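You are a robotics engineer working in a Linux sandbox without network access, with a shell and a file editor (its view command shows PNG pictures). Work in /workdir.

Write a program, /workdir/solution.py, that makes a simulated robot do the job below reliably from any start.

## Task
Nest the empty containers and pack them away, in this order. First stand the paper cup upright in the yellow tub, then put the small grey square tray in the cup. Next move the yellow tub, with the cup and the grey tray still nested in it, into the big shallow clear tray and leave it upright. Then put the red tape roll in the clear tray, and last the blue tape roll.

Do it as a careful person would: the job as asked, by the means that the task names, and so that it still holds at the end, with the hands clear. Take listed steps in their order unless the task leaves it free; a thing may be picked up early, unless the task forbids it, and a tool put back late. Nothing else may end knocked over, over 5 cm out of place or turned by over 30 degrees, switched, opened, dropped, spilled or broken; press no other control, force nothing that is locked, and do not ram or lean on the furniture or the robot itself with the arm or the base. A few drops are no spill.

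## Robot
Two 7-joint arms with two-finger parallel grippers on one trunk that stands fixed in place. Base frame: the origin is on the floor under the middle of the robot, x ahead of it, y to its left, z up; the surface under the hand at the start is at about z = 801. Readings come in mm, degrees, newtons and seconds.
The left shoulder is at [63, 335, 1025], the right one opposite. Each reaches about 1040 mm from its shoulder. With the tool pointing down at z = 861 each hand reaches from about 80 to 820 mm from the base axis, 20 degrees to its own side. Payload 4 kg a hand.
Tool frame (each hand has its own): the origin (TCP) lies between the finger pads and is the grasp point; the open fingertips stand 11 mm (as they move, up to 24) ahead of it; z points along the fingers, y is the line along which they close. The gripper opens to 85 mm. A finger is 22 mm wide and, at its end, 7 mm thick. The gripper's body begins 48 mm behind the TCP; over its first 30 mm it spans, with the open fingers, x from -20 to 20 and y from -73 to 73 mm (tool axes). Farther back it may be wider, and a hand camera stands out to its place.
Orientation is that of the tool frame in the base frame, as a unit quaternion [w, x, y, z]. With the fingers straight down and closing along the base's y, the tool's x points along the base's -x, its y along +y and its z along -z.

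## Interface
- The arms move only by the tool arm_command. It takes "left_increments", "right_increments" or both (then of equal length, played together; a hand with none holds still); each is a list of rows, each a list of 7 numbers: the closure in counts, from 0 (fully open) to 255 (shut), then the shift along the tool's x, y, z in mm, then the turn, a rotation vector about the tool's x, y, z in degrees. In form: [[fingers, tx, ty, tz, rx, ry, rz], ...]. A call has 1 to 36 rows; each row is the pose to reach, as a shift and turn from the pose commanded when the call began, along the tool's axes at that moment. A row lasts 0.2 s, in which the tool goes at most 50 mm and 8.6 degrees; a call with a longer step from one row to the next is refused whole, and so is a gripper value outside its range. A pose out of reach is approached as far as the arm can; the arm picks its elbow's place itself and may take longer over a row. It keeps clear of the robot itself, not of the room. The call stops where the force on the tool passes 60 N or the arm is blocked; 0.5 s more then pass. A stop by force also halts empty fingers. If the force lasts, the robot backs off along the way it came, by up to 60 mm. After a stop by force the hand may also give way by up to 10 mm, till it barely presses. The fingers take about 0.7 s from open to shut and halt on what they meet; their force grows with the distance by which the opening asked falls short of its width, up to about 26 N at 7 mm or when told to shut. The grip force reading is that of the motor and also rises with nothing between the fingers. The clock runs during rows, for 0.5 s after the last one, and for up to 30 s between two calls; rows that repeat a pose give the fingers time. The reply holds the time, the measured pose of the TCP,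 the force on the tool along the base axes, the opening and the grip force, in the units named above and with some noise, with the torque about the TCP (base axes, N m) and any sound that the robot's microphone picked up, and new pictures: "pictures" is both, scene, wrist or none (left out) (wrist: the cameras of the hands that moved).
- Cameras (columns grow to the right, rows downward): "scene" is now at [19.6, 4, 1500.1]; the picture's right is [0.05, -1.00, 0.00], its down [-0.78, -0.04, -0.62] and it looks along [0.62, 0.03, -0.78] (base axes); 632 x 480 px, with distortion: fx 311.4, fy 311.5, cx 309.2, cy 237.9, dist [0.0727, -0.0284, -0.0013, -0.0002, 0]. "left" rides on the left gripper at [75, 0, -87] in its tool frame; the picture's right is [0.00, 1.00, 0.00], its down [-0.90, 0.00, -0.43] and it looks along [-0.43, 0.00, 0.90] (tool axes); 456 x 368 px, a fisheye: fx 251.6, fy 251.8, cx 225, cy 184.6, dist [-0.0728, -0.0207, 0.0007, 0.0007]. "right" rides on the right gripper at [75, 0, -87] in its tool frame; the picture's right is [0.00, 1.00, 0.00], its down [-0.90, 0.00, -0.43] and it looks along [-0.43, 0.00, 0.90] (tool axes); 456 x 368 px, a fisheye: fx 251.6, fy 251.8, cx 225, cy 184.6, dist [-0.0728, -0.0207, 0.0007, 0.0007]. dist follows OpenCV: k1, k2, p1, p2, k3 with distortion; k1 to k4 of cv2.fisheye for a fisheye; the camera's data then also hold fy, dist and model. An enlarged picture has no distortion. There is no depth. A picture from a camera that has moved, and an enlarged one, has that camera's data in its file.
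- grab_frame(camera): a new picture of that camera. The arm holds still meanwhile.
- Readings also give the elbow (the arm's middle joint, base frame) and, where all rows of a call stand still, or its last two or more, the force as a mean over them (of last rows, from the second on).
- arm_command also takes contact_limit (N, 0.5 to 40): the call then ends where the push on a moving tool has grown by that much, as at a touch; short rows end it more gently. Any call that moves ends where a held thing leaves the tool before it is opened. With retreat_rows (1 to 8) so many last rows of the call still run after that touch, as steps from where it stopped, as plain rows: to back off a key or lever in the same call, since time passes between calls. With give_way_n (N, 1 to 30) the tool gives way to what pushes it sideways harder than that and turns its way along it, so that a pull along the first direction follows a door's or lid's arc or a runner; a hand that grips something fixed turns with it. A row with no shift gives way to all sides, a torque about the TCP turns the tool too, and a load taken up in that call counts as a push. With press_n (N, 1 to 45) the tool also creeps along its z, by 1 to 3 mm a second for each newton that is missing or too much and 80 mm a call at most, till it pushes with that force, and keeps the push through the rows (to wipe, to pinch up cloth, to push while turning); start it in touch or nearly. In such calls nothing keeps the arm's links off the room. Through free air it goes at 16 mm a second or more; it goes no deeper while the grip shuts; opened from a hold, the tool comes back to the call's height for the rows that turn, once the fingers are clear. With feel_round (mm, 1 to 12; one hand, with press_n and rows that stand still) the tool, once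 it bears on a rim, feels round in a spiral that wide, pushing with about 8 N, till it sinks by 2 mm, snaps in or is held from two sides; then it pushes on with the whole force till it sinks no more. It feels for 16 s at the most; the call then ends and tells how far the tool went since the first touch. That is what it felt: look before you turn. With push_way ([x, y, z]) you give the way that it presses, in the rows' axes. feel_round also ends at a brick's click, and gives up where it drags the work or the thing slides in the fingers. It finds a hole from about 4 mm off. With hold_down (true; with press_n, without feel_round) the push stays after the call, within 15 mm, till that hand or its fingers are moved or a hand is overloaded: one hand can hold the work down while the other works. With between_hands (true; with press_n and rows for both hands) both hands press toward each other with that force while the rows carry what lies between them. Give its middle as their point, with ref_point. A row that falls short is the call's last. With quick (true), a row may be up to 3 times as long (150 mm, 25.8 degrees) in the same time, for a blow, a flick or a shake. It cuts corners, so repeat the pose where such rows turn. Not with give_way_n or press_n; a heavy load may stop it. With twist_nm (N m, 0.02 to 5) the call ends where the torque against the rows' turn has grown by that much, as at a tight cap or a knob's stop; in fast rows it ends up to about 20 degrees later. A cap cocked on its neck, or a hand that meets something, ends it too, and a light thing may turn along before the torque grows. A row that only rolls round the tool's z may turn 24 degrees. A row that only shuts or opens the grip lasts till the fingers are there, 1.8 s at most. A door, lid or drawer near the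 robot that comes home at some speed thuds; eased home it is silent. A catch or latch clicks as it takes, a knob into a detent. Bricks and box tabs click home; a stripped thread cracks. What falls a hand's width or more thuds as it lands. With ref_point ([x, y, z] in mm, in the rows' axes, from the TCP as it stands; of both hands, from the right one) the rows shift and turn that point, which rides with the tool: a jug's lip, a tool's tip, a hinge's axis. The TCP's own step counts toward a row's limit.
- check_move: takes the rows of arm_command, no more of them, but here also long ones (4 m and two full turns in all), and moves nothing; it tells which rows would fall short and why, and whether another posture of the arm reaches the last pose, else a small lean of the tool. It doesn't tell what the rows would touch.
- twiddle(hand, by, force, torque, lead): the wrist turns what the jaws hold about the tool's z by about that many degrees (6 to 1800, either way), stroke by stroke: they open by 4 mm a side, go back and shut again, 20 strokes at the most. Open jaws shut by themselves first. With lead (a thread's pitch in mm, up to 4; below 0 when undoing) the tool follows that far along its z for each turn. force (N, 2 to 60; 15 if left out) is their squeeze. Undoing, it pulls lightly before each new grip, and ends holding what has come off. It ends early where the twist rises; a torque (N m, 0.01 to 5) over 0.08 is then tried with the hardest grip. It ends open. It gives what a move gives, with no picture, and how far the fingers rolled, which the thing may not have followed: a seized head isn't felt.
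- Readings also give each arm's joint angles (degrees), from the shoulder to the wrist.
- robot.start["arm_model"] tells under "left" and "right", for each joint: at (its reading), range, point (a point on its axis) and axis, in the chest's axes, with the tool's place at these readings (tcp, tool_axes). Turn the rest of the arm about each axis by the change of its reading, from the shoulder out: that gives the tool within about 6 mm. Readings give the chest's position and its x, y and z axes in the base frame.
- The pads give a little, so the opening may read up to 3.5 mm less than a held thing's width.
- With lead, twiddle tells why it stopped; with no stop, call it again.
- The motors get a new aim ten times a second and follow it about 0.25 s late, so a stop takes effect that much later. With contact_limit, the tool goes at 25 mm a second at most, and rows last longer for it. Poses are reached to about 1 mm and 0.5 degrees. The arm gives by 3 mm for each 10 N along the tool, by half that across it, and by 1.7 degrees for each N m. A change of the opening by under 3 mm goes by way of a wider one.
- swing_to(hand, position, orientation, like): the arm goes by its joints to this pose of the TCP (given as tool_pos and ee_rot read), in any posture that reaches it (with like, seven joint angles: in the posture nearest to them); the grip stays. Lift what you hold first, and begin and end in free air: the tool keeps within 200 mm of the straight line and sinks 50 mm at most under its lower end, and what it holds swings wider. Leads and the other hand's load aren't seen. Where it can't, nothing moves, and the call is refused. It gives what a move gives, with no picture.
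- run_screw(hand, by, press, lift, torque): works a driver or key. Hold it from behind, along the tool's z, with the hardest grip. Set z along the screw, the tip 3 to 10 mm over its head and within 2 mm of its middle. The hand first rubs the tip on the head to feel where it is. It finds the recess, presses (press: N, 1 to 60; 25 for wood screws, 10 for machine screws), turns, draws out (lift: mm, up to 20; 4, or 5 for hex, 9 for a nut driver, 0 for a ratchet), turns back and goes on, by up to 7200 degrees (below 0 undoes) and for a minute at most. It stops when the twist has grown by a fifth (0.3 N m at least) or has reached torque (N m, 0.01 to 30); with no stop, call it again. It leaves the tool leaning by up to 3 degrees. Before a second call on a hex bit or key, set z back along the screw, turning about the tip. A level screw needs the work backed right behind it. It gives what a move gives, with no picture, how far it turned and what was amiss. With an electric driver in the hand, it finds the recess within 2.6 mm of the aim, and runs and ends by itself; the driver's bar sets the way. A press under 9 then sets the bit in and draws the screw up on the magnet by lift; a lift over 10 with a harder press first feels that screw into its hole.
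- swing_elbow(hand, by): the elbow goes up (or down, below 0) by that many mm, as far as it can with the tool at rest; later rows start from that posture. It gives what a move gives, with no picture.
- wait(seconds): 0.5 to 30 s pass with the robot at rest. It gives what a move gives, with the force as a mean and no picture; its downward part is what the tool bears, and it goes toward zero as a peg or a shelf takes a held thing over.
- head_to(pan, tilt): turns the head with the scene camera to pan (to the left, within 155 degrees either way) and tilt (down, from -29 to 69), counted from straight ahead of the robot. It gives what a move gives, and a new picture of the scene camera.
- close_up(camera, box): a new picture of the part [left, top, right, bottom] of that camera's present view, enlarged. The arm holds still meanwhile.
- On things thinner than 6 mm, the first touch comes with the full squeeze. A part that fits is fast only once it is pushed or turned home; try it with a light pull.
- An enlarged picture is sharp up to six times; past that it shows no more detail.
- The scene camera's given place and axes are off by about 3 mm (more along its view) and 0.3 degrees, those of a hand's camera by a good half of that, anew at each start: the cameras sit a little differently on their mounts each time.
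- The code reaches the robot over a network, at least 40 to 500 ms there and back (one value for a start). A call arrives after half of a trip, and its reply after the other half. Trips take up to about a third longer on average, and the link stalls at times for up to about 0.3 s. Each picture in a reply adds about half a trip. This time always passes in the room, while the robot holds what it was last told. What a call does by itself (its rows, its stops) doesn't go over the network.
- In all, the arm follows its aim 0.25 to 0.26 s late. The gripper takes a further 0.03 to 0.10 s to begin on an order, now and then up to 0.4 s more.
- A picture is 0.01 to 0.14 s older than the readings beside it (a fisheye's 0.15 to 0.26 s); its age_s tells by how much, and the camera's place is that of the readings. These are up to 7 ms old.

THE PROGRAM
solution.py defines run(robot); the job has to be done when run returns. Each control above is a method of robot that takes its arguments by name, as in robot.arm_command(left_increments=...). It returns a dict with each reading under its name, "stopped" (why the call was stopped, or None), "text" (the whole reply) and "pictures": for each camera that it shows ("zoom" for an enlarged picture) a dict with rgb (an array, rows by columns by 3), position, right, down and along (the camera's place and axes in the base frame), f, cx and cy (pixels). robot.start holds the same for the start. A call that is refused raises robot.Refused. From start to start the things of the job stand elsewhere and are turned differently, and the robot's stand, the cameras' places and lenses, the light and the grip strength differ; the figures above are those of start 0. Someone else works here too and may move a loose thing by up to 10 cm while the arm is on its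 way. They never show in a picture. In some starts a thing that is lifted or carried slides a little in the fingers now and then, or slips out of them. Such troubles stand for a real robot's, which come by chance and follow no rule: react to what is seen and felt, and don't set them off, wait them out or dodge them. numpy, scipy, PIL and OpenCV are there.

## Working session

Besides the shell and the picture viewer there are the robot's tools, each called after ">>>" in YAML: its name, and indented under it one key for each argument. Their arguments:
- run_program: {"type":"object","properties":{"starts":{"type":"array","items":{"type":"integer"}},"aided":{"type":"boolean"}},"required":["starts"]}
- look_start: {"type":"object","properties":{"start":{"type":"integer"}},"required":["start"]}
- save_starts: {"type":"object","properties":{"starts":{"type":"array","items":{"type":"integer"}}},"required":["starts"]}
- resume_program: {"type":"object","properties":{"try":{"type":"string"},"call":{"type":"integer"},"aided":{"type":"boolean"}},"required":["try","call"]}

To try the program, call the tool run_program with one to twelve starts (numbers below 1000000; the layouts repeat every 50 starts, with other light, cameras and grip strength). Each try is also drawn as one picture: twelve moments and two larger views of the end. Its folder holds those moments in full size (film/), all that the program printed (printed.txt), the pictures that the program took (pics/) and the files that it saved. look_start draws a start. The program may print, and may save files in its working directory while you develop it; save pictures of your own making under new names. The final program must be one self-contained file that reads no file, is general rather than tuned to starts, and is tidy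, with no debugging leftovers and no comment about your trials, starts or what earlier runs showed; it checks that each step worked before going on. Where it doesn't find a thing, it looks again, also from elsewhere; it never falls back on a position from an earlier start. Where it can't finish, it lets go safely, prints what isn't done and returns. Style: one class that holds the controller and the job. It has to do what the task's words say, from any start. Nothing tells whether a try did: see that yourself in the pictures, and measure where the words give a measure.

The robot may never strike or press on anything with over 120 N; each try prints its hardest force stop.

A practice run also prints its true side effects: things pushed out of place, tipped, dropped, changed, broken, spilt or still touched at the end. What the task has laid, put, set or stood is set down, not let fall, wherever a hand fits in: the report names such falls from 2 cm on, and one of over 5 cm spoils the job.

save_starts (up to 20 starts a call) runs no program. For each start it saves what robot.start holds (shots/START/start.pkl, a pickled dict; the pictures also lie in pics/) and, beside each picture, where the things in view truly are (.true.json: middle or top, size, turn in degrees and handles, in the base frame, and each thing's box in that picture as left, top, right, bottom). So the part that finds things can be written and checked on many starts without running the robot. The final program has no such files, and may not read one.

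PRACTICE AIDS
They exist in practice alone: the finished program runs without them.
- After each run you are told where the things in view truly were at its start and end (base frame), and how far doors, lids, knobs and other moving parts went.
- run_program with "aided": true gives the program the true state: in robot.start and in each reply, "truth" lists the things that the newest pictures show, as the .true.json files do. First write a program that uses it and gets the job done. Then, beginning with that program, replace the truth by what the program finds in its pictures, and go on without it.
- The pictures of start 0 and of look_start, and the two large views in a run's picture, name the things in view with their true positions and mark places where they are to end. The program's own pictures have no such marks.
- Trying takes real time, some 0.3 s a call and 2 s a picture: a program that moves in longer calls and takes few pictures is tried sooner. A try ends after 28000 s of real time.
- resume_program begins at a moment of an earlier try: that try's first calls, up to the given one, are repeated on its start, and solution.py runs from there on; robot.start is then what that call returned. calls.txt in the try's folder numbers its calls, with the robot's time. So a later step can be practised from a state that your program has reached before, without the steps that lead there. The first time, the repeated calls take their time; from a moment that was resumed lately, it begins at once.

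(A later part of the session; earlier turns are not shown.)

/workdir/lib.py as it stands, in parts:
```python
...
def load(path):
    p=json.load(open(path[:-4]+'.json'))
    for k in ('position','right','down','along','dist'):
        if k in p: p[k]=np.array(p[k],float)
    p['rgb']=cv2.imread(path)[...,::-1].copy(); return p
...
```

```bash
cd /workdir && cat src/c_plan.py src/d_motion.py
```

```text
    # ------------------------------------------------------------------ planning

    def things(self, without):
        return [(SHAPES[name], pose) for name, pose in self.poses.items() if name not in without]

    def furniture(self, hand):
        """Shapes and poses of the bench's fixtures and of the hand that waits while this one works."""
        solids = [(Shape((x1 - x0) / 2, (y1 - y0) / 2, 0, height, 0, 0, height),
                   self.frame(*self.corner + ((x0 + x1) / 2, (y0 + y1) / 2), TABLE))
                  for x0, x1, y0, y1, height in FIXTURES]
        return solids + [(Shape(100, 100, 100, 400, 0, 0, 400), self.frame(*place))
                         for other, (place, _) in PARKS.items() if other != hand]

    def gaps(self, centres, radii, solids):
        """The least distance of each set of balls from each solid; the solids are the first axis."""
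        gaps = [(self.distance(shape, pose, centres) - radii).min(-1) for shape, pose in solids]
        return np.reshape(gaps, (len(solids), *centres.shape[:-2]))

    @staticmethod
    def crowding(gaps, least=0.0):
        """A cost that grows as gaps narrow, and forbids those below the least."""
        spare = np.maximum(gaps - least, -5)
        return (25 * np.exp(-spare / 12) + 80 * np.exp(-spare / 3) + FORBIDDEN * (spare < 0)).sum(0)

    def strain(self, hand, tools, slack=0.0):
        """A cost for tool poses that grows toward the limits and singular postures of the arm."""
        elbow, wrist = self.joints(hand, tools)
        out, forearm, fingers = wrist - SHOULDERS[hand], self.unit(wrist - elbow), tools[..., :3, 2]
        left = self.unit(np.cross(UP, out))
        span, radius = norm(out, axis=-1), norm(out[..., :2], axis=-1)
        swing = np.abs(np.degrees(np.arctan2(out[..., 1], out[..., 0])))
        bend = np.degrees(np.arctan2((np.cross(forearm, fingers) * left).sum(-1), (forearm * fingers).sum(-1)))
        skew = np.abs(np.degrees(np.arcsin((fingers * left).sum(-1))))
        twist = np.degrees(np.arccos(-(tools[..., :3, 1] * left).sum(-1)))
        cost = 0.3 * skew + 0.05 * twist
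        for value, easy, limit in [(span, 660, 728), (span, 350, 265), (radius, 240, 140), (swing, 35, 75),
                                   (bend, 98, 114), (bend, 20, -40), (skew, 10, 30), (twist, 45, 88)]:
            share = np.clip((value - easy) / (limit - easy), 0, 2)
            cost = cost + 25 * share ** 2 + 30 * share ** 12 + FORBIDDEN * (share > 1 + slack)
        return cost

    def pose_costs(self, hand, tools, opening, things):
        """The cost of bringing the open hand straight down to each tool pose."""
        slack = 0.04 if self.load else 0.0  # what was planned from afar has to allow for a correction
        cost = np.maximum(self.strain(hand, tools, slack), self.strain(hand, self.frame(z=90) @ tools, slack))
        possible = cost < FORBIDDEN
        centres, radii = self.body(hand, tools[possible], opening, {})
        cost[possible] += (self.crowding(self.gaps(centres, radii, things))
                           + self.crowding(self.gaps(centres, radii, self.furniture(hand)) / 2)
                           + self.crowding((centres[None, ..., 2] - radii).min(-1) - TABLE))
        return cost

    def grips(self, name):
        """Tool poses, in a thing's own axes, that pinch its wall."""
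        shape, pinch = SHAPES[name], PINCHES[name]
        leans = pinch.leans if self.upright(self.poses[name]) else np.arange(-60, 61, 12)
        side, lean, yaw = self.combinations((-1, 1), leans, (0, 90, 180, 270) if name == "tub" else 0)
        along, across = np.where(yaw % 180, shape.b, shape.a), np.where(yaw % 180, shape.a, shape.b)
        slant = np.radians(lean)
        bite = np.minimum(pinch.bite, 32 * np.cos(slant))  # the knuckles stay above the rim
        ahead = bite * np.tan(slant) / 2
        if name == "tub":
            ahead = 2 * ahead + 11 * np.cos(slant) + 10 - along  # near a corner, away from the cup
        wall = self.frame(0, side * (across - pinch.holding / 2), shape.height,
                          roll=-side * np.degrees(shape.taper / shape.height))
        tips = self.frame(ahead, 0, 11 * np.abs(np.sin(slant)) - bite, pitch=-lean, roll=180)
        return self.frame(yaw=yaw) @ wall @ tips @ self.frame(z=-24)

    def twins(self, name):
        """The turns of a thing that leave it looking the same."""
        turns = self.frame(yaw=np.arange(0, 360, {"tub": 360, "grey": 90}.get(name, 10)))
        if SHAPES[name].floor or self.upright(self.poses[name]):
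            return turns
        return np.concatenate([turns, self.frame(z=SHAPES[name].height, roll=180) @ turns])

    def goals(self, name, container):
        """Poses in which a thing can stand in a container (on the bench, for None), and their costs."""
        if container == "tub":
            # The cup goes toward the far end, to leave room for a finger at the near one.
            away = self.poses["tub"][:3, 0] @ (self.poses["tub"][:3, 3] - SHOULDERS["right"])
            goals = self.poses["tub"] @ self.frame(np.copysign(18, away), 0, SHAPES["tub"].floor, np.arange(0, 360, 10))
            return goals, np.zeros(len(goals))
        if container == "cup":
            # Tilted a little, the grey tray goes down till it wedges with the fingers still clear.
            depth, yaw, roll = self.combinations((40, 25), np.arange(0, 360, 10), (-15, 15))
            middles = self.frame(z=SHAPES["cup"].height - depth, yaw=yaw, roll=roll)
            return self.poses["cup"] @ middles @ self.frame(z=-SHAPES["grey"].height / 2), 4.0 * (40 - depth)
        if container == "tray":
            x, y, yaw = self.combinations(np.linspace(-120, 120, 21), np.linspace(-65, 65, 12), np.arange(0, 360, 15))
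            goals = self.poses["tray"] @ self.frame(x, y, SHAPES["tray"].floor, yaw)
        else:
            x, y, yaw = self.combinations(np.arange(120, 430, 50), np.arange(-200, 201, 50), np.arange(0, 360, 15))
            goals = self.frame(self.corner[0] + x, y, TABLE, yaw)
        rings = self.rings(SHAPES[name], 16)
        points = self.apply(goals, np.vstack([rings, (rings + np.roll(rings, 1, axis=0)) / 2]))
        cost = self.crowding(self.side_gaps(name, points, container), least=2)
        return goals[cost < FORBIDDEN], cost[cost < FORBIDDEN]

    def side_gaps(self, name, points, container):
        """How far sets of points keep, seen from above, inside a container and outside all other things."""
        gaps = [np.full(len(points), 100.0)]
        for other in self.poses.keys() - {name, *self.nested_in(name)}:
            shape = SHAPES[other]
            side = self.beyond_side(shape, self.apply(inv(self.poses[other]), points))
            gaps.append((-side - shape.wall - 3 if other == container else side).min(-1))
        return np.array(gaps)

    def beginnings(self, name):
        """The ways to get hold of a thing, as moves without a place; without a pick where a relay is better."""
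        if name in self.load:
            return [Move(0.0, self.hand, inv(self.load[name]), self.tool(self.hand), None)]
        parts, opening, grips = [name, *self.nested_in(name)], PINCHES[name].opening, self.grips(name)
        picks = self.poses[name] @ self.twins(name) @ grips[:, None]
        balls = self.hand_balls(opening)
        gaps = self.gaps(self.apply(picks[:, 0], balls[:, :3]), balls[:, 3], self.things(self.poses.keys() - parts))
        grip_costs = self.crowding(gaps) + 12 / grips[:, 2, 2] ** 2
        found = []
        for hand in SHOULDERS:
            costs = self.pose_costs(hand, picks, opening, self.things(parts))
            for grip, grip_cost, pick, cost in zip(grips, grip_costs, picks, costs):
                if grip_cost + cost.min() < FORBIDDEN:
                    found.append(Move(grip_cost + cost.min(), hand, grip, pick[cost.argmin()], None))
                if grip_cost < FORBIDDEN and cost.min() > RELAY:
                    found.append(Move(grip_cost + RELAY, hand, grip, None, None))
        return found

    def moves(self, name, beginnings, goals, goal_costs):
        """For each spot among the goals, the best move of a thing to it; the cheapest first."""
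        others = self.things([name, *self.nested_in(name)])
        spots = np.unique(np.rint(goals[:, :2, 3] / 5), axis=0, return_inverse=True)[1].ravel()
        best = {}
        for move in beginnings:
            places = goals @ move.grip
            costs = move.cost + goal_costs
            if name in self.load:
                shift, turn = self.difference(move.pick, places)
                costs = costs + np.minimum(0.5 * shift + 1.5 * turn, 50)
            order = np.lexsort((costs + self.strain(move.hand, self.frame(z=90) @ places), spots))
            rank = np.arange(len(order)) - np.searchsorted(spots[order], spots[order])
            tried = order[rank < max(4, 300 // (spots.max(initial=0) + 1))]
            costs = costs[tried] + self.pose_costs(move.hand, places[tried], PINCHES[name].release, others)
            for spot, place, cost in zip(spots[tried], places[tried], costs):
                if cost < (best[spot].cost if spot in best else FORBIDDEN):
                    best[spot] = move._replace(cost=cost, place=place)
        return sorted(best.values(), key=lambda move: move.cost)

    def as_load(self, name, grip):
        """Poses in tool axes of a thing held by a grip, and of those nested in it."""
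        return {part: inv(self.poses[name] @ grip) @ self.poses[part] for part in [name, *self.nested_in(name)]}

    def leaving_room(self, name, moves):
        """The moves into the clear tray, ordered by how well the later things can follow them."""
        order = list(STEPS)
        later = [(other, self.moves(other, self.beginnings(other), *self.goals(other, "tray")))
                 for other in order[order.index(name) + 1:] if other in self.poses]
        stages = [(name, moves)] + [stage for stage in later if stage[1]]
        axes = np.ix_(*(range(len(options)) for _, options in stages))
        total = 0.0
        for i, (thing, options) in enumerate(stages):
            total = total + np.array([move.cost for move in options])[axes[i]]
            bodies = [self.body(move.hand, move.place, PINCHES[thing].release, self.as_load(thing, move.grip))
                      for move in options]
            centres, radii = map(np.array, zip(*bodies))
            for j, (earlier, firsts) in enumerate(stages[:i]):
                hindrance = []
                for first in firsts:
                    solids = [(SHAPES[part]._replace(floor=FORBIDDEN), first.place @ pose)
                              for part, pose in self.as_load(earlier, first.grip).items() if part != "grey"]
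                    hindrance.append(self.crowding(self.gaps(centres, radii, solids), least=5))
                total = total + np.array(hindrance)[axes[j], axes[i]]
        return [moves[index] for index in total.reshape(len(moves), -1).min(1).argsort()]

    def first_passable(self, name, moves):
        """The first of the moves that has a clear way or calls for a relay, or None."""
        for move in moves[:40]:
            load = self.as_load(name, move.grip)
            if move.pick is None or self.route(move.hand, move.pick, move.place, PINCHES[name].holding, load)[1] > 8:
                return move
        return None

    def plan(self, name, container):
        """The next move of a thing toward its container, and where it ends: in there, or on the bench (None)."""
        beginnings = self.beginnings(name)
        direct = [move for move in beginnings if move.pick is not None]
        move = None
        if container and (name in self.load or self.upright(self.poses[name])):
            moves = self.moves(name, beginnings, *self.goals(name, container))
            move = self.first_passable(name, self.leaving_room(name, moves) if moves and container == "tray" else moves)
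            if move is None:
                raise RuntimeError(f"no clear way into the {LABELS[container]}")
            if move.pick is not None:
                return move, container
        goals, costs = self.goals(name, None)
        if move:
            picks = goals[:, None] @ self.twins(name) @ move.grip
            others = self.things([name, *self.nested_in(name)])
            costs += 2 * self.pose_costs(move.hand, picks, PINCHES[name].opening, others).min(1)
        move = self.first_passable(name, self.moves(name, direct, goals, costs))
        if move is None:
            raise RuntimeError(f"no clear way to move the {LABELS[name]}")
        return move, None

    def route(self, hand, start, end, opening, load):
        """Tool poses from above start to above end that pass over everything, and their narrowest gap.

        The wrist goes round the shoulder. A load is carried no higher than it has to be.
        """
        ends, share = np.array([start, end]), np.linspace(0, 1, 25)
        out = self.joints(hand, ends)[1] - SHOULDERS[hand]
        polar = np.c_[np.degrees(np.arctan2(out[:, 1], out[:, 0])), norm(out[:, :2], axis=1), out[:, 2]]
        bearing, radius, height = interp1d((0, 1), polar.T)(share)
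        turns = Slerp((0, 1), Rotation.from_matrix((self.frame(yaw=-polar[:, 0]) @ ends)[:, :3, :3]))(share)
        wrists = self.frame(radius, 0, height)
        wrists[:, :3, :3] = turns.as_matrix()
        path = self.frame(*SHOULDERS[hand], bearing) @ wrists @ self.frame(z=HAND)

        tools = self.frame(z=np.arange(0, 240, 8)) @ path[:, None]
        centres, radii = self.body(hand, tools, opening, load)
        lidded = [(shape._replace(floor=shape.height), pose) for shape, pose in self.things(load)]
        gap = np.minimum(self.gaps(centres, radii, lidded).min(0, initial=25 if load else 45),
                         (centres[..., 2] - radii).min(-1) - TABLE)
        gap = np.minimum(gap, self.gaps(centres, radii, self.furniture(hand)).min(0) * 4 + 20)
        gap[self.strain(hand, tools, slack=0.07) > FORBIDDEN] -= FORBIDDEN
        heights, rows, lowest = tools[..., 2, 3], np.arange(len(share)), gap.argmax(1)
        apart = norm(path[:, None, :2, 3] - path[:, :2, 3], axis=-1)
        ramps = np.where(lowest > 0, heights[rows, lowest], 0) - 0.7 * apart
        cruise = ramps.max(1, keepdims=True, initial=0 if load else TABLE + 165)
        clear = gap >= gap.max(1, keepdims=True)
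        return tools[rows, np.where(clear, np.abs(heights - cruise), np.inf).argmin(1)], gap.max(1).min()

    # ------------------------------------------------------------------ motion

    def note(self, readings):
        """Take over new readings; what the hand holds goes along with it, unless it has slipped out."""
        self.readings = readings
        for name, pose in self.load.items():
            self.poses[name] = self.tool(self.hand) @ pose
        if self.load:
            name = next(iter(self.load))
            if self.width(self.hand) < 0.3 * PINCHES[name].holding:
                self.load = {}
                if name == "grey":
                    del self.poses[name]  # it may as well lie beside the cup as in it, out of the fingers' reach
                else:
                    self.dropped.add(name)
                raise RuntimeError(f"the {LABELS[name]} slipped out of the fingers")

    def command(self, poses, **options):
        """Send the working hand through poses, one for each row; returns why it stopped early, if it did."""
        steps = inv(self.tool(self.hand)) @ poses
        rows = np.c_[np.full(len(steps), round(255 - 3 * self.opening)), steps[:, :3, 3],
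                     Rotation.from_matrix(steps[:, :3, :3]).as_rotvec(degrees=True)]
        self.note(self.robot.arm_command(**{self.hand + "_increments": rows.round(3).tolist()}, **options))
        return self.readings["stopped"]

    def set_opening(self, opening):
        self.opening = opening
        self.command(np.array([self.tool(self.hand)] * 2))

    def spaced(self, waypoints, stride):
        """Evenly spaced poses from the working hand's pose through the waypoints."""
        path = np.array([self.tool(self.hand), *waypoints])
        turns = Rotation.from_matrix(path[:, :3, :3])
        efforts = np.maximum(norm(np.diff(path[:, :3, 3], axis=0), axis=1) / stride,
                             np.degrees((turns[:-1].inv() * turns[1:]).magnitude()) / 6)
        marks = np.append(0, np.cumsum(efforts + 1e-6))
        ticks = np.linspace(0, marks[-1], int(marks[-1]) + 2)[1:]
        poses = self.frame(*interp1d(marks, path[:, :3, 3].T)(ticks))
        poses[:, :3, :3] = Slerp(marks, turns)(ticks).as_matrix()
        return poses

    def follow(self, waypoints):
        """Move the working hand through free air, keeping the elbow up."""
        while len(waypoints):
            poses = self.spaced(waypoints, 25 if self.load else 40)
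            if self.command(poses[:10]):
                raise RuntimeError(f"the {self.hand} arm was stopped on its way")
            self.raise_elbow()
            waypoints = poses[10:]

    def raise_elbow(self):
        """Swing a strayed elbow back up; with a nearly straight wrist only if it nears the furniture."""
        elbow = np.array(self.readings[self.hand + "_elbow"])
        stray = norm(elbow - self.joints(self.hand, self.tool(self.hand))[0])
        room = self.gaps(elbow[None], 50, self.furniture(self.hand)).min()
        if stray > 45 and (room < 50 or self.readings[self.hand + "_joint angles"][5] > 25):
            self.note(self.robot.swing_elbow(hand=self.hand, by=100))

    def feel(self, target, force):
        """Move slowly toward a pose until a touch; returns how far short of it the hand ends."""
        while True:
            poses = self.spaced([target], 3)
            if self.command(poses[:36], contact_limit=force) or len(poses) <= 36:
                return norm((self.tool(self.hand) - target)[:3, 3])

    def shift_over(self, target):
        """Go straight over a pose nearby, at the present height."""
        self.follow([self.frame(z=(self.tool(self.hand) - target)[2, 3]) @ target])

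    def travel(self, hand, target, opening):
        """Bring a hand over a pose, by a way that passes over everything."""
        if self.hand != hand:
            self.park()
        self.hand, self.opening = hand, opening
        self.follow(self.route(hand, self.tool(hand), target, max(opening, 20), self.load)[0])
        if self.difference(target, self.tool(hand))[0] > 10:
            raise RuntimeError(f"the {hand} hand did not get where it was sent")

    def rise(self):
        """Lift the working hand straight up, clear of everything."""
        tool = self.tool(self.hand)
        self.follow(self.route(self.hand, tool, tool, self.opening, self.load)[0][:1])

    def park(self):
        """Take the working hand out of the head's view and bring the arm back to its plain posture."""
        if self.hand:
            place, posture = PARKS[self.hand]
            self.follow(self.route(self.hand, self.tool(self.hand), self.frame(*place, roll=180), self.opening, {})[0])
            if np.abs(np.subtract(self.readings[self.hand + "_joint angles"], posture)).max() > 45:
                self.swing_to_park(self.hand)
            self.hand = None

    def swing_to_park(self, hand):
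        place, posture = PARKS[hand]
        self.note(self.robot.swing_to(hand=hand, position=place, orientation=[0, 1, 0, 0], like=posture))
```

```bash
cd /workdir && cat src/e_job.py dev_tail.py tmp/ed.py tmp/scan.py tmp/show.py
```

```text
    # ------------------------------------------------------------------ the job

    def entry(self, name, grip):
        """The tool pose from which the fingers go onto a thing's wall."""
        return self.poses[name] @ self.frame(z=20) @ grip @ self.frame(z=-16)

    def pick_up(self, name, move):
        """Go to a thing, correct the aim by two looks and pinch its wall."""
        self.poses[name] = move.pick @ inv(move.grip)  # the twin for which the move was planned
        pinch, grip, planned = PINCHES[name], move.grip, dict(self.poses)
        self.travel(move.hand, self.entry(name, grip), pinch.opening)
        for tolerance in (20, 6):
            expected = self.poses[name] @ grip
            if not self.look(name) or self.difference(expected, self.poses[name] @ grip)[0] > tolerance:
                raise RuntimeError(f"the {LABELS[name]} is not where it was")
            if any(self.difference(pose, self.poses[other])[0] > 25 for other, pose in planned.items()):
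                raise RuntimeError(f"something near the {LABELS[name]} is not where it was")
            self.handled.add(name)
            self.shift_over(self.entry(name, grip))
            if self.feel(self.entry(name, grip), 4) > 6:
                raise RuntimeError(f"the hand touched something above the {LABELS[name]}")
        self.head_error += np.clip((planned[name] - self.poses[name])[:3, 3], -5, 5) * (0.7, 0.7, 0)
        if self.feel(self.poses[name] @ grip, 3) > 5:
            raise RuntimeError(f"the fingers did not get round the wall of the {LABELS[name]}")
        self.set_opening(0)
        if not 0.4 * pinch.holding < self.width(self.hand) < pinch.holding + 9:
            raise RuntimeError(f"the fingers missed the wall of the {LABELS[name]}")
        # Shutting centres the wall between the fingers; an error along or up the wall stays.
        along, _, up = (inv(self.poses[name] @ grip) @ self.tool(self.hand))[:3, 3]
        self.load = self.as_load(name, grip @ self.frame(along, 0, up))
        self.rise()
        self.look()

    def set_down(self, name, container, place):
        """Carry the held thing over its place, correct the aim by looking, and lower it till it stands."""
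        for attempt in range(6):
            self.travel(self.hand, place, 0)
            if not self.look(container) and not self.locate(container, self.head_picture()):
                raise RuntimeError(f"the {LABELS[container]} is not where it was")
            place = self.plan(name, container)[0].place
            if max(self.difference(self.tool(self.hand), place)) < 13:
                self.shift_over(place)
                too_high = self.feel(self.frame(z=-25) @ place, 2.5) - 25
                if self.readings["stopped"] and too_high < 8 + 3 * attempt:
                    self.let_go()
                    return
        raise RuntimeError(f"the {LABELS[name]} did not come to stand")

    def let_go(self):
        name = next(iter(self.load))
        self.load = {}
        self.dropped.discard(name)
        self.set_opening(max(PINCHES[name].release, self.width(self.hand) + 4))
        self.feel(self.frame(z=30) @ self.tool(self.hand) @ self.frame(z=-8 * (name == "tub")), 5)
        self.rise()

    def free_hand(self):
        """After a step has gone amiss: stand what the hand holds on the bench, or else just open it."""
        if self.load:
            name = next(iter(self.load))
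            try:
                self.set_down(name, None, self.plan(name, None)[0].place)
            except (RuntimeError, self.robot.Refused):
                if self.load:
                    self.feel(self.frame(z=TABLE - 10 - self.poses[name][2, 3]) @ self.tool(self.hand), 3)
                    self.let_go()
        elif self.hand and self.opening == 0:
            self.set_opening(min(self.width(self.hand) + 10, 85))

    def open_steps(self):
        """The things that do not stand in their containers, or that were not set down there."""
        return [name for name, container in STEPS.items()
                if name not in self.nested_in(container) or name in self.dropped
                or not (self.upright(self.poses[name]) or name == "grey")]

    def advance(self, name):
        """Move a thing toward its container, or else first move what stands in the way of that."""
        container = STEPS[name]
        if container != "tray" and not self.upright(self.poses[container]):
            name, container = container, None
        try:
            move, container = self.plan(name, container)
        except RuntimeError:
            if name in self.dropped and name in self.nested_in(container):
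                self.dropped.remove(name)
                print(f"The {LABELS[name]} fell into its place and stays there, since no hand gets at it.")
                return
            name, container = REMEDIES[name]
            move, container = self.plan(name, container)
        self.pick_up(name, move)
        self.set_down(name, container, move.place)
        if container == "cup" and not self.accept(name, self.peer_into_cup(), SURE):
            raise RuntimeError("the grey tray is not seen in the cup")

    def work(self):
        """Look at the whole bench with the hands clear, do the first open step, and so on till none is left."""
        self.calibrate()
        troubles = 0
        for _ in range(3 * PATIENCE):
            try:
                if self.corner is None:
                    for hand in SHOULDERS:
                        self.swing_to_park(hand)
                self.free_hand()
                self.park()
                if troubles >= PATIENCE:
                    break
                self.survey()
                if self.open_steps():
                    self.advance(self.open_steps()[0])
                else:
                    self.park()
                    break
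            except (RuntimeError, self.robot.Refused) as trouble:
                print(f"Looking again: {trouble}.")
                troubles += 1
        for name in self.open_steps():
            print(f"Not done: the {LABELS[name]} has not been stood in the {LABELS[STEPS[name]]}.")


def run(robot):
    Packer(robot).work()


# ---- DEV
import pickle, time, traceback
np.set_printoptions(precision=1, suppress=True, linewidth=220)
NAMES={'clear top tray':'tray','yellow parts tub':'tub','paper cup':'cup','tape roll':'red','masking tape':'blue','bracket tray':'grey'}
import os,json
START=int(os.getcwd().split('start')[-1].split('_')[0])
FAULTS=FAULT_TABLE.get(str(START),[])
LOG=open('log.txt','w',buffering=1)
def log(*a): print(*a,file=LOG)
class Spy:
    def __init__(s,r): s.r=r; s.start=r.start; s.Refused=r.Refused; s.truth={}; s.n=0; s.P=None; s.take(r.start); s.minroom=999; s.j5=0
    def inject(s,a):
        P=s.P
        if not(P.load and FAULTS and FAULTS[0][0]==next(iter(P.load))): return
        n,left=FAULTS[0]; rows=a[P.hand+'_increments']; T=P.tool(P.hand); goal=P.goal
        for i,r in enumerate(rows):
            p=P.apply(T,np.array([r[1:4]]))[0]
            if norm(p[:2]-goal[:2,3])<left:
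                FAULTS.pop(0); c=int(255-3*(P.width(P.hand)+5)); log('INJECT',n,p); P.story.append('DROP')
                a[P.hand+'_increments']=rows[:i+1]; s.r.arm_command(**a); s.r.arm_command(**{P.hand+'_increments':[[c,0,0,0,0,0,0]]*3}); s.n+=2
                a[P.hand+'_increments']=[[255,0,0,0,0,0,0]]*2; return
    def take(s,o):
        for t in o.get('truth') or []:
            if t['name'] in NAMES: s.truth[NAMES[t['name']]]=t
    def __getattr__(s,k):
        def f(**a):
            if k=='arm_command': s.inject(a)
            o=getattr(s.r,k)(**a); s.n+=1
            if o.get('pictures'): s.take(o)
            h=s.P.hand
            if h and k in('arm_command','swing_elbow','swing_to'):
                e=np.array(o[h+'_elbow']); T=s.P.frame(*o[h+'_tool_pos']); T[:3,:3]=Rotation.from_quat(np.roll(o[h+'_ee_rot'],-1)).as_matrix(); top,w=s.P.joints(h,T)
                room=s.P.gaps(np.vstack([np.linspace(SHOULDERS[h],e,15),np.linspace(e,w,10)]),48,s.P.furniture(h)[:-1]).min(); s.minroom=min(s.minroom,room); s.j5=max(s.j5,abs(o[h+'_joint angles'][4]))
                log(f"  #{s.n} {k[:7]} {h} n{len(a.get(h+'_increments',[]))} cl{a.get('contact_limit','')} {T[:3,3]} w{o[h+'_gripper_width']} F{o[h+'_ft_force']} q{np.rint(o[h+'_joint angles']).astype(int)} stray {norm(e-top):.0f} room {room:.0f} t{o['time_s']}",(o['stopped'] or '')[:130],[v for q,v in o.items() if 'reach' in q and k!='swing_elbow' or 'sound' in q or 'hear' in q] or '')
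            return o
        return f
class Dev(Packer):
    def err(s,n,T):
        t=s.robot.truth.get(n); c=s.apply(T,np.array([[0,0,SHAPES[n].height/2]]))[0]; tilt=np.degrees(np.arccos(min(T[2,2],1)))
        if not t: return f"{c} tilt {tilt:.0f}"
        m={'grey':90,'tub':180,'tray':180}.get(n); y=(np.degrees(np.arctan2(T[1,0],T[0,0]))-t['yaw']+m/2)%m-m/2 if m else 0
        return f"{c} ERR {c-t['centre']} yaw {y:.1f} tilt {tilt:.0f}/{t['tilt']}"
    def accept(s,n,g,least=LIKELY):
        ok=super().accept(n,g,least); log(f"  see#{s.robot.n} {s.hand or 'head'} {n} q{g.score:.2f} {'ok' if ok else 'NO'} {s.err(n,g.pose)}"); return ok
    def check_load(s,p):
        n=next(iter(s.load)); b=s.poses[n]; super().check_load(p); log(f"  load#{s.robot.n} {n} q{s.last.score:.2f} before {s.err(n,b)} after {s.err(n,s.poses[n])}")
    def fit(s,*a,**k): s.last=super().fit(*a,**k); return s.last
    def peer_into_cup(s): log('  PEER'); return super().peer_into_cup()
    def keep(s,p):
        pickle.dump(dict(picture=p,truth=s.robot.truth,state={k:v for k,v in s.__dict__.items() if k not in('robot','readings','last')},readings={k:v for k,v in s.readings.items() if k!='pictures'}),open(f'st{s.robot.n:03d}.pkl','wb')); return p
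    def hand_picture(s): return s.keep(super().hand_picture())
    def head_picture(s,*a): return s.keep(super().head_picture(*a))
    def plan(s,n,c):
        t=time.time(); m,c=super().plan(n,c); s.goal=m.place
        log(f"PLAN#{s.robot.n} {n}->{c} {m.hand} cost {m.cost:.0f} lean {np.degrees(np.arccos(-m.grip[2,2])):.0f} pick {m.pick[:3,3]} place {m.place[:3,3]} {time.time()-t:.1f}s")
        if not s.load: s.story.append(f"{n}>{c}:{m.hand[0]}{np.degrees(np.arccos(-m.grip[2,2])):.0f}")
        return m,c
    def free_hand(s): log('ROUND',s.robot.n); super().free_hand()
_print=print
def print(*a,**k):
    _print(*a,**k)
    if not k: _print('!!',*a,file=LOG)
def run(robot):
    S=Spy(robot); P=S.P=Dev(S); P.story=[]
    try: P.work()
    finally: print(' '.join(P.story),'| corner',P.corner,'room',round(S.minroom),'j5',S.j5)
import glob
def rep(old,new):
    hits=[p for p in sorted(glob.glob('/workdir/src/*.py'))+['/workdir/dev_tail.py'] if old in open(p).read()]
    assert len(hits)==1 and open(hits[0]).read().count(old)==1,(hits,old)
    s=open(hits[0]).read(); open(hits[0],'w').write(s.replace(old,new))
def method(name,new):
    import re
    for p in sorted(glob.glob('/workdir/src/*.py')):
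        s=open(p).read(); m=re.search(r'(    @staticmethod\n)?    def %s\(.*?\n(?=\n    def |\n    @|\n    # ---|\n\ndef |\Z)'%name,s,re.S)
        if m: open(p,'w').write(s[:m.start()]+new+s[m.end():]); return
    raise KeyError(name)
import glob,re,sys,numpy as np
for f in sorted(glob.glob('/workdir/runs/%s*/log.txt'%sys.argv[1])):
    print('==',f[14:-8]); L=open(f).read().split('\n'); plan=''; costs=[]; last=''
    for i,l in enumerate(L):
        flag=False
        if l.startswith('PLAN'):
            if last!=l.split()[1]: costs.append(l.split()[4])
            else: costs[-1]+='/'+l.split()[4]
            last=l.split()[1]
        if 'see#' in l:
            q=float(re.search(r' q([\d.]+)',l).group(1)); m=re.search(r'ERR \[(.*?)\]',l); e=np.linalg.norm([float(x) for x in m.group(1).split()]) if m else 0
            head=' head ' in l
            flag=(' ok ' in l and e>(13 if head else 6)) or (head and q<.66) or (' tray ' in l and q<.62)
        if 'load#' in l:
            e=[np.linalg.norm([float(x) for x in m.split()]) for m in re.findall(r'ERR \[(.*?)\]',l)]; flag=bool(e) and max(e)>5
        if l.startswith('  #'):
            F=np.linalg.norm(eval(re.search(r'F(\[.*?\])',l).group(1))); room=float(re.search(r'room (-?\d+)',l).group(1))
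            flag=('stopped' in l and 'cl2.5' not in l) or F>4 or 'reach' in l or room<40 or l.rstrip().endswith(']')
        if flag or l.startswith('!! L') or 'INJECT' in l: print(re.sub(r' +',' ',l)[:int(sys.argv[2]) if len(sys.argv)>2 else 190])
    print('costs',' '.join(costs))
import sys,pickle,numpy as np,cv2
sys.path.insert(0,'/workdir')
import clean as C
from scipy.spatial.transform import Rotation
def state(f):
    d=pickle.load(open(f,'rb'))
    class R: start=d['readings']
    P=C.Packer(R); P.__dict__.update(d['state']); P.readings=d['readings']; P.handled=P.handled or {'cup','red','blue','grey','tub'}
    return P,d
def draw(P,pic,poses,k=2):
    im=cv2.resize(pic['rgb'],None,fx=k,fy=k,interpolation=cv2.INTER_CUBIC)
    for n,T in poses:
        pts,_=P.outline(n,T,pic['position'],90)
        for u,h in zip(P.project(pic,pts),P.hidden(n,pic['position'],pts)):
            cv2.circle(im,(int((u[0]+.5)*k),int((u[1]+.5)*k)),1,(255,0,255) if h else (0,255,0),-1)
    return im
def tile(ims,cols,out):
    h=max(i.shape[0] for i in ims); w=max(i.shape[1] for i in ims)
    rows=-(-len(ims)//cols); M=np.zeros((rows*h,cols*w,3),np.uint8)
    for j,i in enumerate(ims): M[j//cols*h:j//cols*h+i.shape[0],j%cols*w:j%cols*w+i.shape[1]]=i
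    cv2.imwrite(out,M[...,::-1])
if __name__=='__main__':
    ims=[]
    for f in sys.argv[2:]:
        P,d=state(f); ims.append(draw(P,d['picture'],P.poses.items(),1.5))
    tile(ims,int(sys.argv[1]),'/workdir/tmp/show.png')
```

```bash
cd /workdir && grep -n -E "PLAN|!!|ROUND" runs/012_start119/log.txt | cut -c1-200; echo; grep -n -B32 -m1 '!! L' runs/012_start119/log.txt | cut -c1-200
```

```text
1:ROUND 2
8:PLAN#9 cup->tub right cost 27 lean 17 pick [ 629.1 -326.7  915. ] place [489.9 -11.4 919. ] 0.1s
29:PLAN#28 cup->tub right cost 7 lean 17 pick [490.6  -9.3 990.9] place [485.6 -13.3 917.1] 0.0s
35:ROUND 33
44:PLAN#42 grey->cup left cost 132 lean 12 pick [478.5 146.4 832.8] place [539.1 -29.  905.5] 0.1s
69:PLAN#62 grey->cup left cost 53 lean 12 pick [538.7 -27.7 986.9] place [537.1 -30.8 905.7] 0.0s
77:ROUND 69
85:PLAN#77 tub->tray right cost 128 lean 43 pick [440.9 -13.3 860.1] place [924.1 -41.2 864.1] 2.7s
105:PLAN#97 tub->tray right cost 21 lean 50 pick [923.5 -42.3 945.3] place [920.2 -39.5 868.9] 1.0s
111:ROUND 102
114:!! Looking again: it found no way there; nothing moved.
115:ROUND 104
117:!! Looking again: it found no way there; nothing moved.
118:ROUND 105
120:!! Looking again: it found no way there; nothing moved.
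121:ROUND 106
123:!! Looking again: it found no way there; nothing moved.
124:ROUND 107
126:!! Looking again: it found no way there; nothing moved.
127:ROUND 108
135:PLAN#116 red->tray right cost 69 lean 40 pick [718.7 178.5 851.5] place [855.1 -70.  855.5] 0.6s
154:PLAN#135 red->tray right cost 33 lean 40 pick [853.7 -69.3 935.2] place [855.9 -68.2 855.6] 0.3s
160:ROUND 140
168:PLAN#148 blue->tray right cost 112 lean 30 pick [ 493.3 -346.6  834.3] place [ 808.2 -125.1  838.3] 0.2s
189:PLAN#168 blue->tray right cost 50 lean 26 pick [ 809.  -122.6  916.3] place [ 810.6 -124.4  839.2] 0.1s
196:ROUND 174
204:!! cup>tub:r17 grey>cup:l12 tub>tray:r43 red>tray:r40 blue>tray:r30 | corner [ 378.2 -471. ] room 60 j5 161.8

82-  see#75 head cup q0.99 ok [525.4 -36.8 861. ] ERR [ 2.4 -0.8 -1. ] yaw 0.0 tilt 0/0
83-  see#76 head red q1.00 ok [701.  209.5 825. ] ERR [3.  1.5 0. ] yaw 0.0 tilt 0/0
84-  see#77 head blue q1.00 ok [ 474.6 -386.8  813.5] ERR [-0.4 -1.8 -0.5] yaw 0.0 tilt 0/0
85-PLAN#77 tub->tray right cost 128 lean 43 pick [440.9 -13.3 860.1] place [924.1 -41.2 864.1] 2.7s
86-  #78 arm_com right n10 cl [425.1 -80.9 966.1] w18.1 F[0.4, 0.3, -0.4] q[ 10   8 -17 128 -44  15  60] stray 22 room 274 t142.6  
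87-  #79 arm_com right n3 cl [434.7 -22.9 978.4] w18.1 F[0.5, -0.4, -0.2] q[ -9  15 -43 126 -68   7  91] stray 69 room 256 t144.1  
88-  see#81 right tub q1.00 ok [507.5 -25.  828.5] ERR [ 0.5 -0.  -0.5] yaw 0.6 tilt 0/0
89-  see#81 right cup q0.94 ok [525.1 -36.7 861. ] ERR [ 2.1 -0.7 -1. ] yaw 0.0 tilt 0/0
90-  #82 arm_com right n1 cl [432.6 -21.8 978.7] w18.1 F[0.5, 1.1, 0.9] q[ -9  15 -44 127 -68   7  91] stray 69 room 257 t147.0  
91-  #83 arm_com right n29 cl4 [431.2 -21.4 892.1] w18.1 F[0.3, 0.1, 0.3] q[-18  46 -70 133 -52 -30  87] stray 247 room 70 t153.6  
92-  see#85 right tub q1.00 ok [507.2 -25.5 828.5] ERR [ 0.2 -0.5 -0.5] yaw 0.1 tilt 0/0
93-  see#85 right cup q0.99 ok [524.7 -37.  861. ] ERR [ 1.7 -1.  -1. ] yaw 0.0 tilt 0/0
94-  #86 arm_com right n1 cl [432.4 -21.1 892. ] w18.1 F[0.1, -0.1, -0.1] q[-18  46 -70 133 -52 -30  86] stray 242 room 75 t156.4  
95-  #87 arm_com right n1 cl4 [433.4 -21.2 892.3] w18.1 F[-1.2, 0.5, 0.3] q[-18  46 -69 133 -52 -30  86] stray 242 room 75 t157.4  
96-  #88 arm_com right n12 cl3 [437.8 -12.4 859.8] w18.1 F[0.4, -0.3, -0.2] q[-14  53 -67 133 -45 -37  83] stray 261 room 60 t160.7  
97-  #89 arm_com right n2 cl [437.9 -12.5 859.9] w2.8 F[0.4, -0.8, 1.1] q[-14  53 -67 133 -45 -37  83] stray 259 room 60 t162.1  
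98-  #90 arm_com right n2 cl [439.  -12.4 891.5] w3.2 F[0.6, 0.4, -1.0] q[-16  46 -68 132 -52 -30  86] stray 240 room 76 t163.4  
99-  load#92 tub q0.99 before [507.3 -25.4 859.6] ERR [ 0.3  0.6 -0.4] yaw -0.3 tilt 0/0 after [507.1 -25.8 860.1] ERR [0.1 0.2 0.1] yaw -0.3 tilt 0/0
100-  #93 arm_com right n10 cl [662.5  -0.1 951.6] w3.2 F[-0.5, 0.0, -0.1] q[  -7   46  -55   94 -104  -26  133] stray 177 room 107 t168.2  
101-  #94 arm_com right n10 cl [901.  -37.3 944.5] w3.2 F[0.5, 0.6, -1.6] q[   6   70  -57   38 -113  -47  159] stray 113 room 163 t171.1  
102-  #95 arm_com right n1 cl [923.5 -42.1 945.2] w3.2 F[0.2, 0.2, -0.3] q[   9   73  -58   26 -114  -50  164] stray 86 room 186 t172.2  
103-  load#97 tub q0.96 before [971.5 -93.  914.8] ERR [1.5 1.  8.8] yaw -0.7 tilt 0/7 after [969.4 -93.5 904.7] ERR [-0.6  0.5 -1.3] yaw -0.6 tilt 7/7
104-  see#97 right tray q1.00 ok [916.3 -77.6 832. ] ERR [ 1.3 -0.6  0. ] yaw 0.4 tilt 0/0
105-PLAN#97 tub->tray right cost 21 lean 50 pick [923.5 -42.3 945.3] place [920.2 -39.5 868.9] 1.0s
106-  #98 arm_com right n2 cl [920.2 -39.1 944.7] w3.2 F[-0.2, -0.5, 0.0] q[   4   69  -53   43 -107  -36  150] stray 119 room 155 t176.1  
107-  #99 arm_com right n34 cl2.5 [921.6 -37.8 869. ] w3.2 F[0.4, 0.2, 0.3] q[   5   73  -46   47 -102  -28  141] stray 112 room 162 t182.5 stopped in row 28 (right hand): the force on the tool change
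108-  #100 arm_com right n2 cl [921.6 -37.8 868.9] w16.1 F[0.4, -0.9, 0.0] q[   5   73  -46   47 -102  -28  141] stray 112 room 162 t183.9  
109-  #101 arm_com right n12 cl5 [915.3 -40.1 904.3] w16.1 F[-0.2, -0.2, -0.2] q[   4   70  -48   48 -104  -31  142] stray 117 room 156 t187.2  
110-  #102 arm_com right n2 cl [915.8 -39.1 976.4] w16.1 F[0.5, -0.5, 0.4] q[   4   67  -54   43 -109  -39  152] stray 114 room 156 t188.4  
111-ROUND 102
112-  #103 arm_com right n10 cl [ 584.6 -207.4 1064.5] w16.1 F[0.6, -0.3, -0.7] q[ -31   30  -71   89 -137  -61  143] stray 159 room 140 t191.2  
113-  #104 arm_com right n10 cl [ 238.8 -299.5 1204.3] w16.1 F[0.9, 0.2, 0.9] q[ -89   28 -140   90 -162 -111  132] stray 206 room 237 t194.1  
114:!! Looking again: it found no way there; nothing moved.
```

```bash
cd /workdir && grep -n -A32 -m1 "PLAN.*tub->" runs/012_start106/log.txt | cut -c1-200; python3 - <<'E'
import pickle
d=pickle.load(open('/workdir/shots/0/start.pkl','rb'))
import pprint
pprint.pprint(d['arm_model']['right'],width=200)
E
```

```text
78:PLAN#75 tub->tray right cost 146 lean 43 pick [478.5  -8.8 860.1] place [922.6 -88.  864.1] 2.0s
79-  #76 arm_com right n10 cl [447.7 -98.5 964.8] w18.0 F[-0.7, -0.3, 0.1] q[  3  11 -18 122 -37  23  59] stray 26 room 197 t126.8  
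80-  #77 arm_com right n4 cl [474.  -16.1 972.9] w18.0 F[0.4, -0.3, -0.8] q[ -9  22 -39 119 -56  15  90] stray 84 room 175 t128.4  
81-  see#79 right tub q1.00 ok [541.4   8.1 828.5] ERR [ 0.4  1.1 -0.5] yaw 0.3 tilt 0/0
82-  see#79 right cup q0.95 ok [560.9  23.1 861. ] ERR [ 0.9  1.1 -1. ] yaw 0.0 tilt 0/0
83-  #80 arm_com right n1 cl [473.1 -19.7 972.9] w18.0 F[-0.7, 0.5, -0.3] q[ -8  22 -38 119 -55  15  90] stray 82 room 176 t131.0  
84-  #81 arm_com right n28 cl4 [473.2 -19.5 891.4] w18.0 F[-0.2, -0.1, 0.8] q[-19  44 -58 124 -53 -10  99] stray 201 room 52 t137.3  
85-  see#83 right tub q1.00 ok [541.    7.4 828.5] ERR [ 0.   0.4 -0.5] yaw 0.3 tilt 0/0
86-  see#83 right cup q0.98 ok [561.   22.6 861. ] ERR [ 1.   0.6 -1. ] yaw 0.0 tilt 0/0
87-  #84 arm_com right n1 cl [473.8 -19.1 891.7] w18.0 F[0.0, -0.7, -0.3] q[-18  42 -57 123 -54  -9  99] stray 194 room 58 t139.9  
88-  #85 arm_com right n1 cl4 [473.6 -19.2 891.6] w18.0 F[0.1, 0.8, -0.1] q[-19  44 -59 124 -52 -11  99] stray 204 room 51 t140.8  
89-  #86 arm_com right n12 cl3 [476.7 -10.1 860.2] w18.0 F[0.0, 0.4, 0.5] q[-17  51 -60 124 -48 -17  98] stray 233 room 14 t144.1  
90-  #87 arm_com right n2 cl [476.8 -10.2 860.1] w2.8 F[0.2, 0.4, -0.6] q[-17  51 -60 124 -48 -17  98] stray 233 room 14 t145.7  
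91-  #88 arm_com right n2 cl [477.7  -9.8 893.2] w2.8 F[1.0, -0.1, -1.2] q[-16  42 -56 122 -54  -8  98] stray 190 room 59 t146.8  
92-  load#90 tub q0.99 before [541.    8.2 860.5] ERR [-0.   0.2 -0.5] yaw 0.2 tilt 0/0 after [540.5   8.4 861. ] ERR [-0.5  0.4 -0. ] yaw 0.6 tilt 0/0
93-  #91 arm_com right n10 cl [703.4 -25.3 919.5] w2.8 F[-0.7, 0.8, -1.7] q[ 14  41  -5  88 -54  20  77] stray 21 room 171 t151.1  
94-  #92 arm_com right n10 cl [923.1 -88.1 943.7] w2.8 F[0.9, 0.0, -0.2] q[ 17  65  23  32 -43  47  34] stray 32 room 187 t154.0  
95-  load#94 tub q0.98 before [ 985.  -108.5  912.4] ERR [-0.   0.5 -0.6] yaw 0.8 tilt 1/1 after [ 985.4 -108.5  912.3] ERR [ 0.4  0.5 -0.7] yaw 0.7 tilt 1/1
96-  see#94 right tray q1.00 ok [ 979.6 -162.9  832. ] ERR [1.6 1.1 0. ] yaw -0.3 tilt 0/0
97-PLAN#94 tub->tray right cost 57 lean 43 pick [922.7 -88.3 943.6] place [930.6 -88.3 864.6] 0.6s
98-  #95 arm_com right n1 cl [930.7 -88.8 943.6] w2.8 F[0.3, 0.2, -0.8] q[ 16  68  23  26 -42  50  32] stray 23 room 177 t157.3  
99-  #96 arm_com right n35 cl2.5 [932.8 -87.6 864.2] w2.8 F[-0.3, -0.2, 0.6] q[ 16  71  19  34 -44  40  39] stray 25 room 179 t163.9 stopped in row 29 (right hand): the force on the tool changed by as
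100-  #97 arm_com right n2 cl [932.2 -88.1 864.1] w15.6 F[0.0, 0.4, 0.0] q[ 16  71  19  33 -44  41  38] stray 23 room 177 t165.2  
101-  #98 arm_com right n13 cl5 [927.6 -91.  900.4] w15.6 F[-0.2, -0.1, -0.2] q[ 16  68  20  33 -43  43  36] stray 27 room 180 t168.5  
102-  #99 arm_com right n3 cl [927.4 -90.6 979.4] w15.6 F[-0.7, -0.3, -0.1] q[ 15  66  22  23 -39  54  29] stray 20 room 175 t170.0  
103-ROUND 99
104-  #100 arm_com right n10 cl [ 564.4 -218.1 1081. ] w15.6 F[-0.4, -0.3, 0.2] q[ 37  16  36  88 -17  61  15] stray 47 room 163 t172.8  
105-  #101 swing_e right n0 cl [ 565.  -217.7 1081.1] w15.6 F[0.0, 0.4, 0.1] q[ 37  16  36  87 -17  62  15] stray 49 room 165 t173.8  
106-  #102 arm_com right n9 cl [ 241.2 -303.8 1197.5] w15.6 F[-0.3, -0.7, 0.0] q[ 46 -20  21  93   7 105 -24] stray 93 room 197 t176.4  
107-  #103 swing_e right n0 cl [ 241.9 -303.2 1198.1] w15.6 F[0.0, 0.1, 0.8] q[ 23 -17   9  92   2 105 -14] stray 38 room 195 t178.2  
108-  see#105 head tray q0.97 ok [ 970.8 -163.9  832. ] ERR [-7.2  0.1  0. ] yaw -0.4 tilt 0/0
109-  see#106 head tub q0.84 ok [ 994.2 -108.1  832.5] ERR [-0.8 -0.1 -0.5] yaw -2.0 tilt 0/0
110-  see#107 head cup q0.88 ok [1014.1 -106.1  865. ] ERR [-4.9 -0.1 -1. ] yaw 0.0 tilt 0/0
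{'at': [36.09, 8.83, -0.5, 72.77, 0.08, 98.39, 143.41],
 'axis': [[0.0, 0.0, 1.0], [-0.589, 0.8081, 0.0], [-0.1241, -0.0904, -0.9881], [-0.596, 0.803, 0.0014], [-0.7945, -0.5894, -0.146], [-0.5958, 0.8031, 0.0001], [0.0, -0.0001, 1.0]],
 'point': [[60.0, -330.0, -128.4], [63.2, -334.3, 0.0], [93.0, -320.5, 207.9], [115.3, -296.3, 415.8], [277.1, -168.3, 446.2], [361.2, -105.8, 461.7], [361.1, -105.6, 294.2]],
 'range': [[-175.0, 175.0], [-126.0, 126.0], [-175.0, 175.0], [2.0, 145.0], [-175.0, 175.0], [-117.0, 117.0], [-175.0, 175.0]],
 'slides': [False, False, False, False, False, False, False],
 'tcp': [361.1, -105.6, 152.2],
 'tool_axes': [[-1.0, 0.0003, 0.0], [0.0003, 1.0, 0.0001], [0.0, 0.0001, -1.0]]}
```

```bash
cd /workdir && cat tmp/ik.py; ls runs | tr '\n' ' '; ls tmp shots; cat lib.py
```

```text
import sys,re; sys.path.insert(0,'/workdir')
from lib import *
np.set_printoptions(precision=1,suppress=True,linewidth=200)
M=pickle.load(open('shots/0/start.pkl','rb'))['arm_model']
def fk(h,q):
    m=M[h]; R=np.eye(3); t=np.array([0,0,1024.9]); pts=[];axs=[]
    for i in range(7):
        p=np.array(m['point'][i]); a=np.array(m['axis'][i]); pts.append(R@p+t); axs.append(R@a)
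        Ri=Rot.from_rotvec(a*np.radians(q[i]-m['at'][i])).as_matrix(); t=t+R@(p-Ri@p); R=R@Ri
    return R@m['tcp']+t, R@np.array(m['tool_axes']).T, np.array(pts), np.array(axs)
def sim(h,q0,q1,W=np.ones(7)):
    p0,R0,_,_=fk(h,q0); p1,R1,_,_=fk(h,q1); q=np.array(q0,float); w=Rot.from_matrix(R0.T@R1).as_rotvec()
    for s in list(np.linspace(0,1,40))+[1,1]:
        p,R,pts,ax=fk(h,q); e=np.r_[(p0+s*(p1-p0)-p)/1000,Rot.from_matrix(R0@Rot.from_rotvec(w*s).as_matrix()@R.T).as_rotvec()]
        J=np.vstack([np.cross(ax,(p-pts)/1000).T,ax.T])*W
        q+=np.degrees(W*(J.T@np.linalg.solve(J@J.T+1e-5*np.eye(6),e)))
    return q,fk(h,q)[2][3]
last={h:M[h]['at'] for h in M}
for l in open('runs/004_start0/printed.txt'):
    m=re.match(r'(left|right).* q (\[.*?\]) el (\[.*?\])',l)
    if m:
        h=m[1]; q=eval(m[2]); s,e=sim(h,last[h],q)
        if np.abs(np.array(q)-last[h]).max()>3: print(h,np.array(q),'pred',s,'elbow',m[3],e)
        last[h]=q
002_start0 003_start0 004_start0 005_start0 006_start51 006_start52 006_start53 006_start55 006_start56 006_start58 006_start60 006_start61 006_start62 006_start64 006_start68 006_start69 007_start50 007_start54 008_start50 009_start51 009_start52 009_start53 009_start54 009_start55 009_start56 009_start57 009_start58 010_start157 010_start158 010_start51 010_start52 010_start54 010_start55 011_start101 011_start102 011_start104 011_start105 011_start109 011_start110 011_start111 011_start112 012_start106 012_start113 012_start114 012_start115 012_start116 012_start117 012_start118 012_start119 shots:
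0
1
10
11
12
13
14
15
16
17
18
19
2
3
4
5
6
7
8
9

tmp:
a.png
b.png
b1.py
b2.py
corners.pkl
ed.py
faults.json
g.py
g2.py
ik.py
m0.png
m12.png
m18.png
m6.png
meas.py
opt.py
p1.py
p2.py
phys_test.py
rect.py
scan.py
show.png
show.py
t1.py
t10.py
t11.py
t12.py
t2.py
t3.py
t3b.py
t4.py
t5.py
t6.py
t7.py
t8.py
t9.py
v1.py
v2.py
v3.py
v4.py
import numpy as np, cv2, json, pickle
from scipy.spatial.transform import Rotation as Rot
from scipy.ndimage import map_coordinates
from scipy.optimize import least_squares
def load(path):
    p=json.load(open(path[:-4]+'.json'))
    for k in ('position','right','down','along','dist'):
        if k in p: p[k]=np.array(p[k],float)
    p['rgb']=cv2.imread(path)[...,::-1].copy(); return p
def project(p,P):
    c=(np.asarray(P,float)-p['position'])@np.array([p['right'],p['down'],p['along']]).T
    m=p.get('model'); k=p.get('dist')
    if m=='fisheye':
        r=np.hypot(c[...,0],c[...,1])+1e-9; t=np.arctan2(r,c[...,2]); t2=t*t
        g=t*(1+t2*(k[0]+t2*(k[1]+t2*(k[2]+t2*k[3]))))/r; x,y=c[...,0]*g,c[...,1]*g
    else:
        x,y=c[...,0]/c[...,2],c[...,1]/c[...,2]
        if k is not None:
            r2=x*x+y*y; g=1+r2*(k[0]+r2*(k[1]+r2*k[4]))
            x,y=x*g+2*k[2]*x*y+k[3]*(r2+2*x*x), y*g+k[2]*(r2+2*y*y)+2*k[3]*x*y
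    return np.stack([p['cx']+p['f']*x,p['cy']+p.get('fy',p['f'])*y],-1)
def ray(p,uv):
    uv=np.asarray(uv,float).reshape(-1,1,2); K=np.array([[p['f'],0,p['cx']],[0,p.get('fy',p['f']),p['cy']],[0,0,1]])
    if p.get('model')=='fisheye': xy=cv2.fisheye.undistortPoints(uv,K,p['dist'])
    else: xy=cv2.undistortPoints(uv,K,p.get('dist',np.zeros(5)))
    xy=xy.reshape(-1,2); return xy[:,:1]*p['right']+xy[:,1:]*p['down']+p['along']
def onplane(p,uv,z):
    d=ray(p,uv); return p['position']+d*((z-p['position'][2])/d[:,2:])
def ring(a,b,r,z,n=64):
    t=np.linspace(0,2*np.pi,n,endpoint=False)+np.pi/n; c,s=np.cos(t),np.sin(t)
    return np.stack([np.sign(c)*(a-r)+r*c,np.sign(s)*(b-r)+r*s,np.full(n,z)],1)
def Rz(a): return Rot.from_euler('z',a,degrees=True).as_matrix()
def draw(im,p,P,col=(0,255,0),s=1):
    uv=(project(p,P)+0.5)*s-0.5; cv2.polylines(im,[np.round(uv*16).astype(np.int32)],True,col,1,cv2.LINE_AA,4)
```

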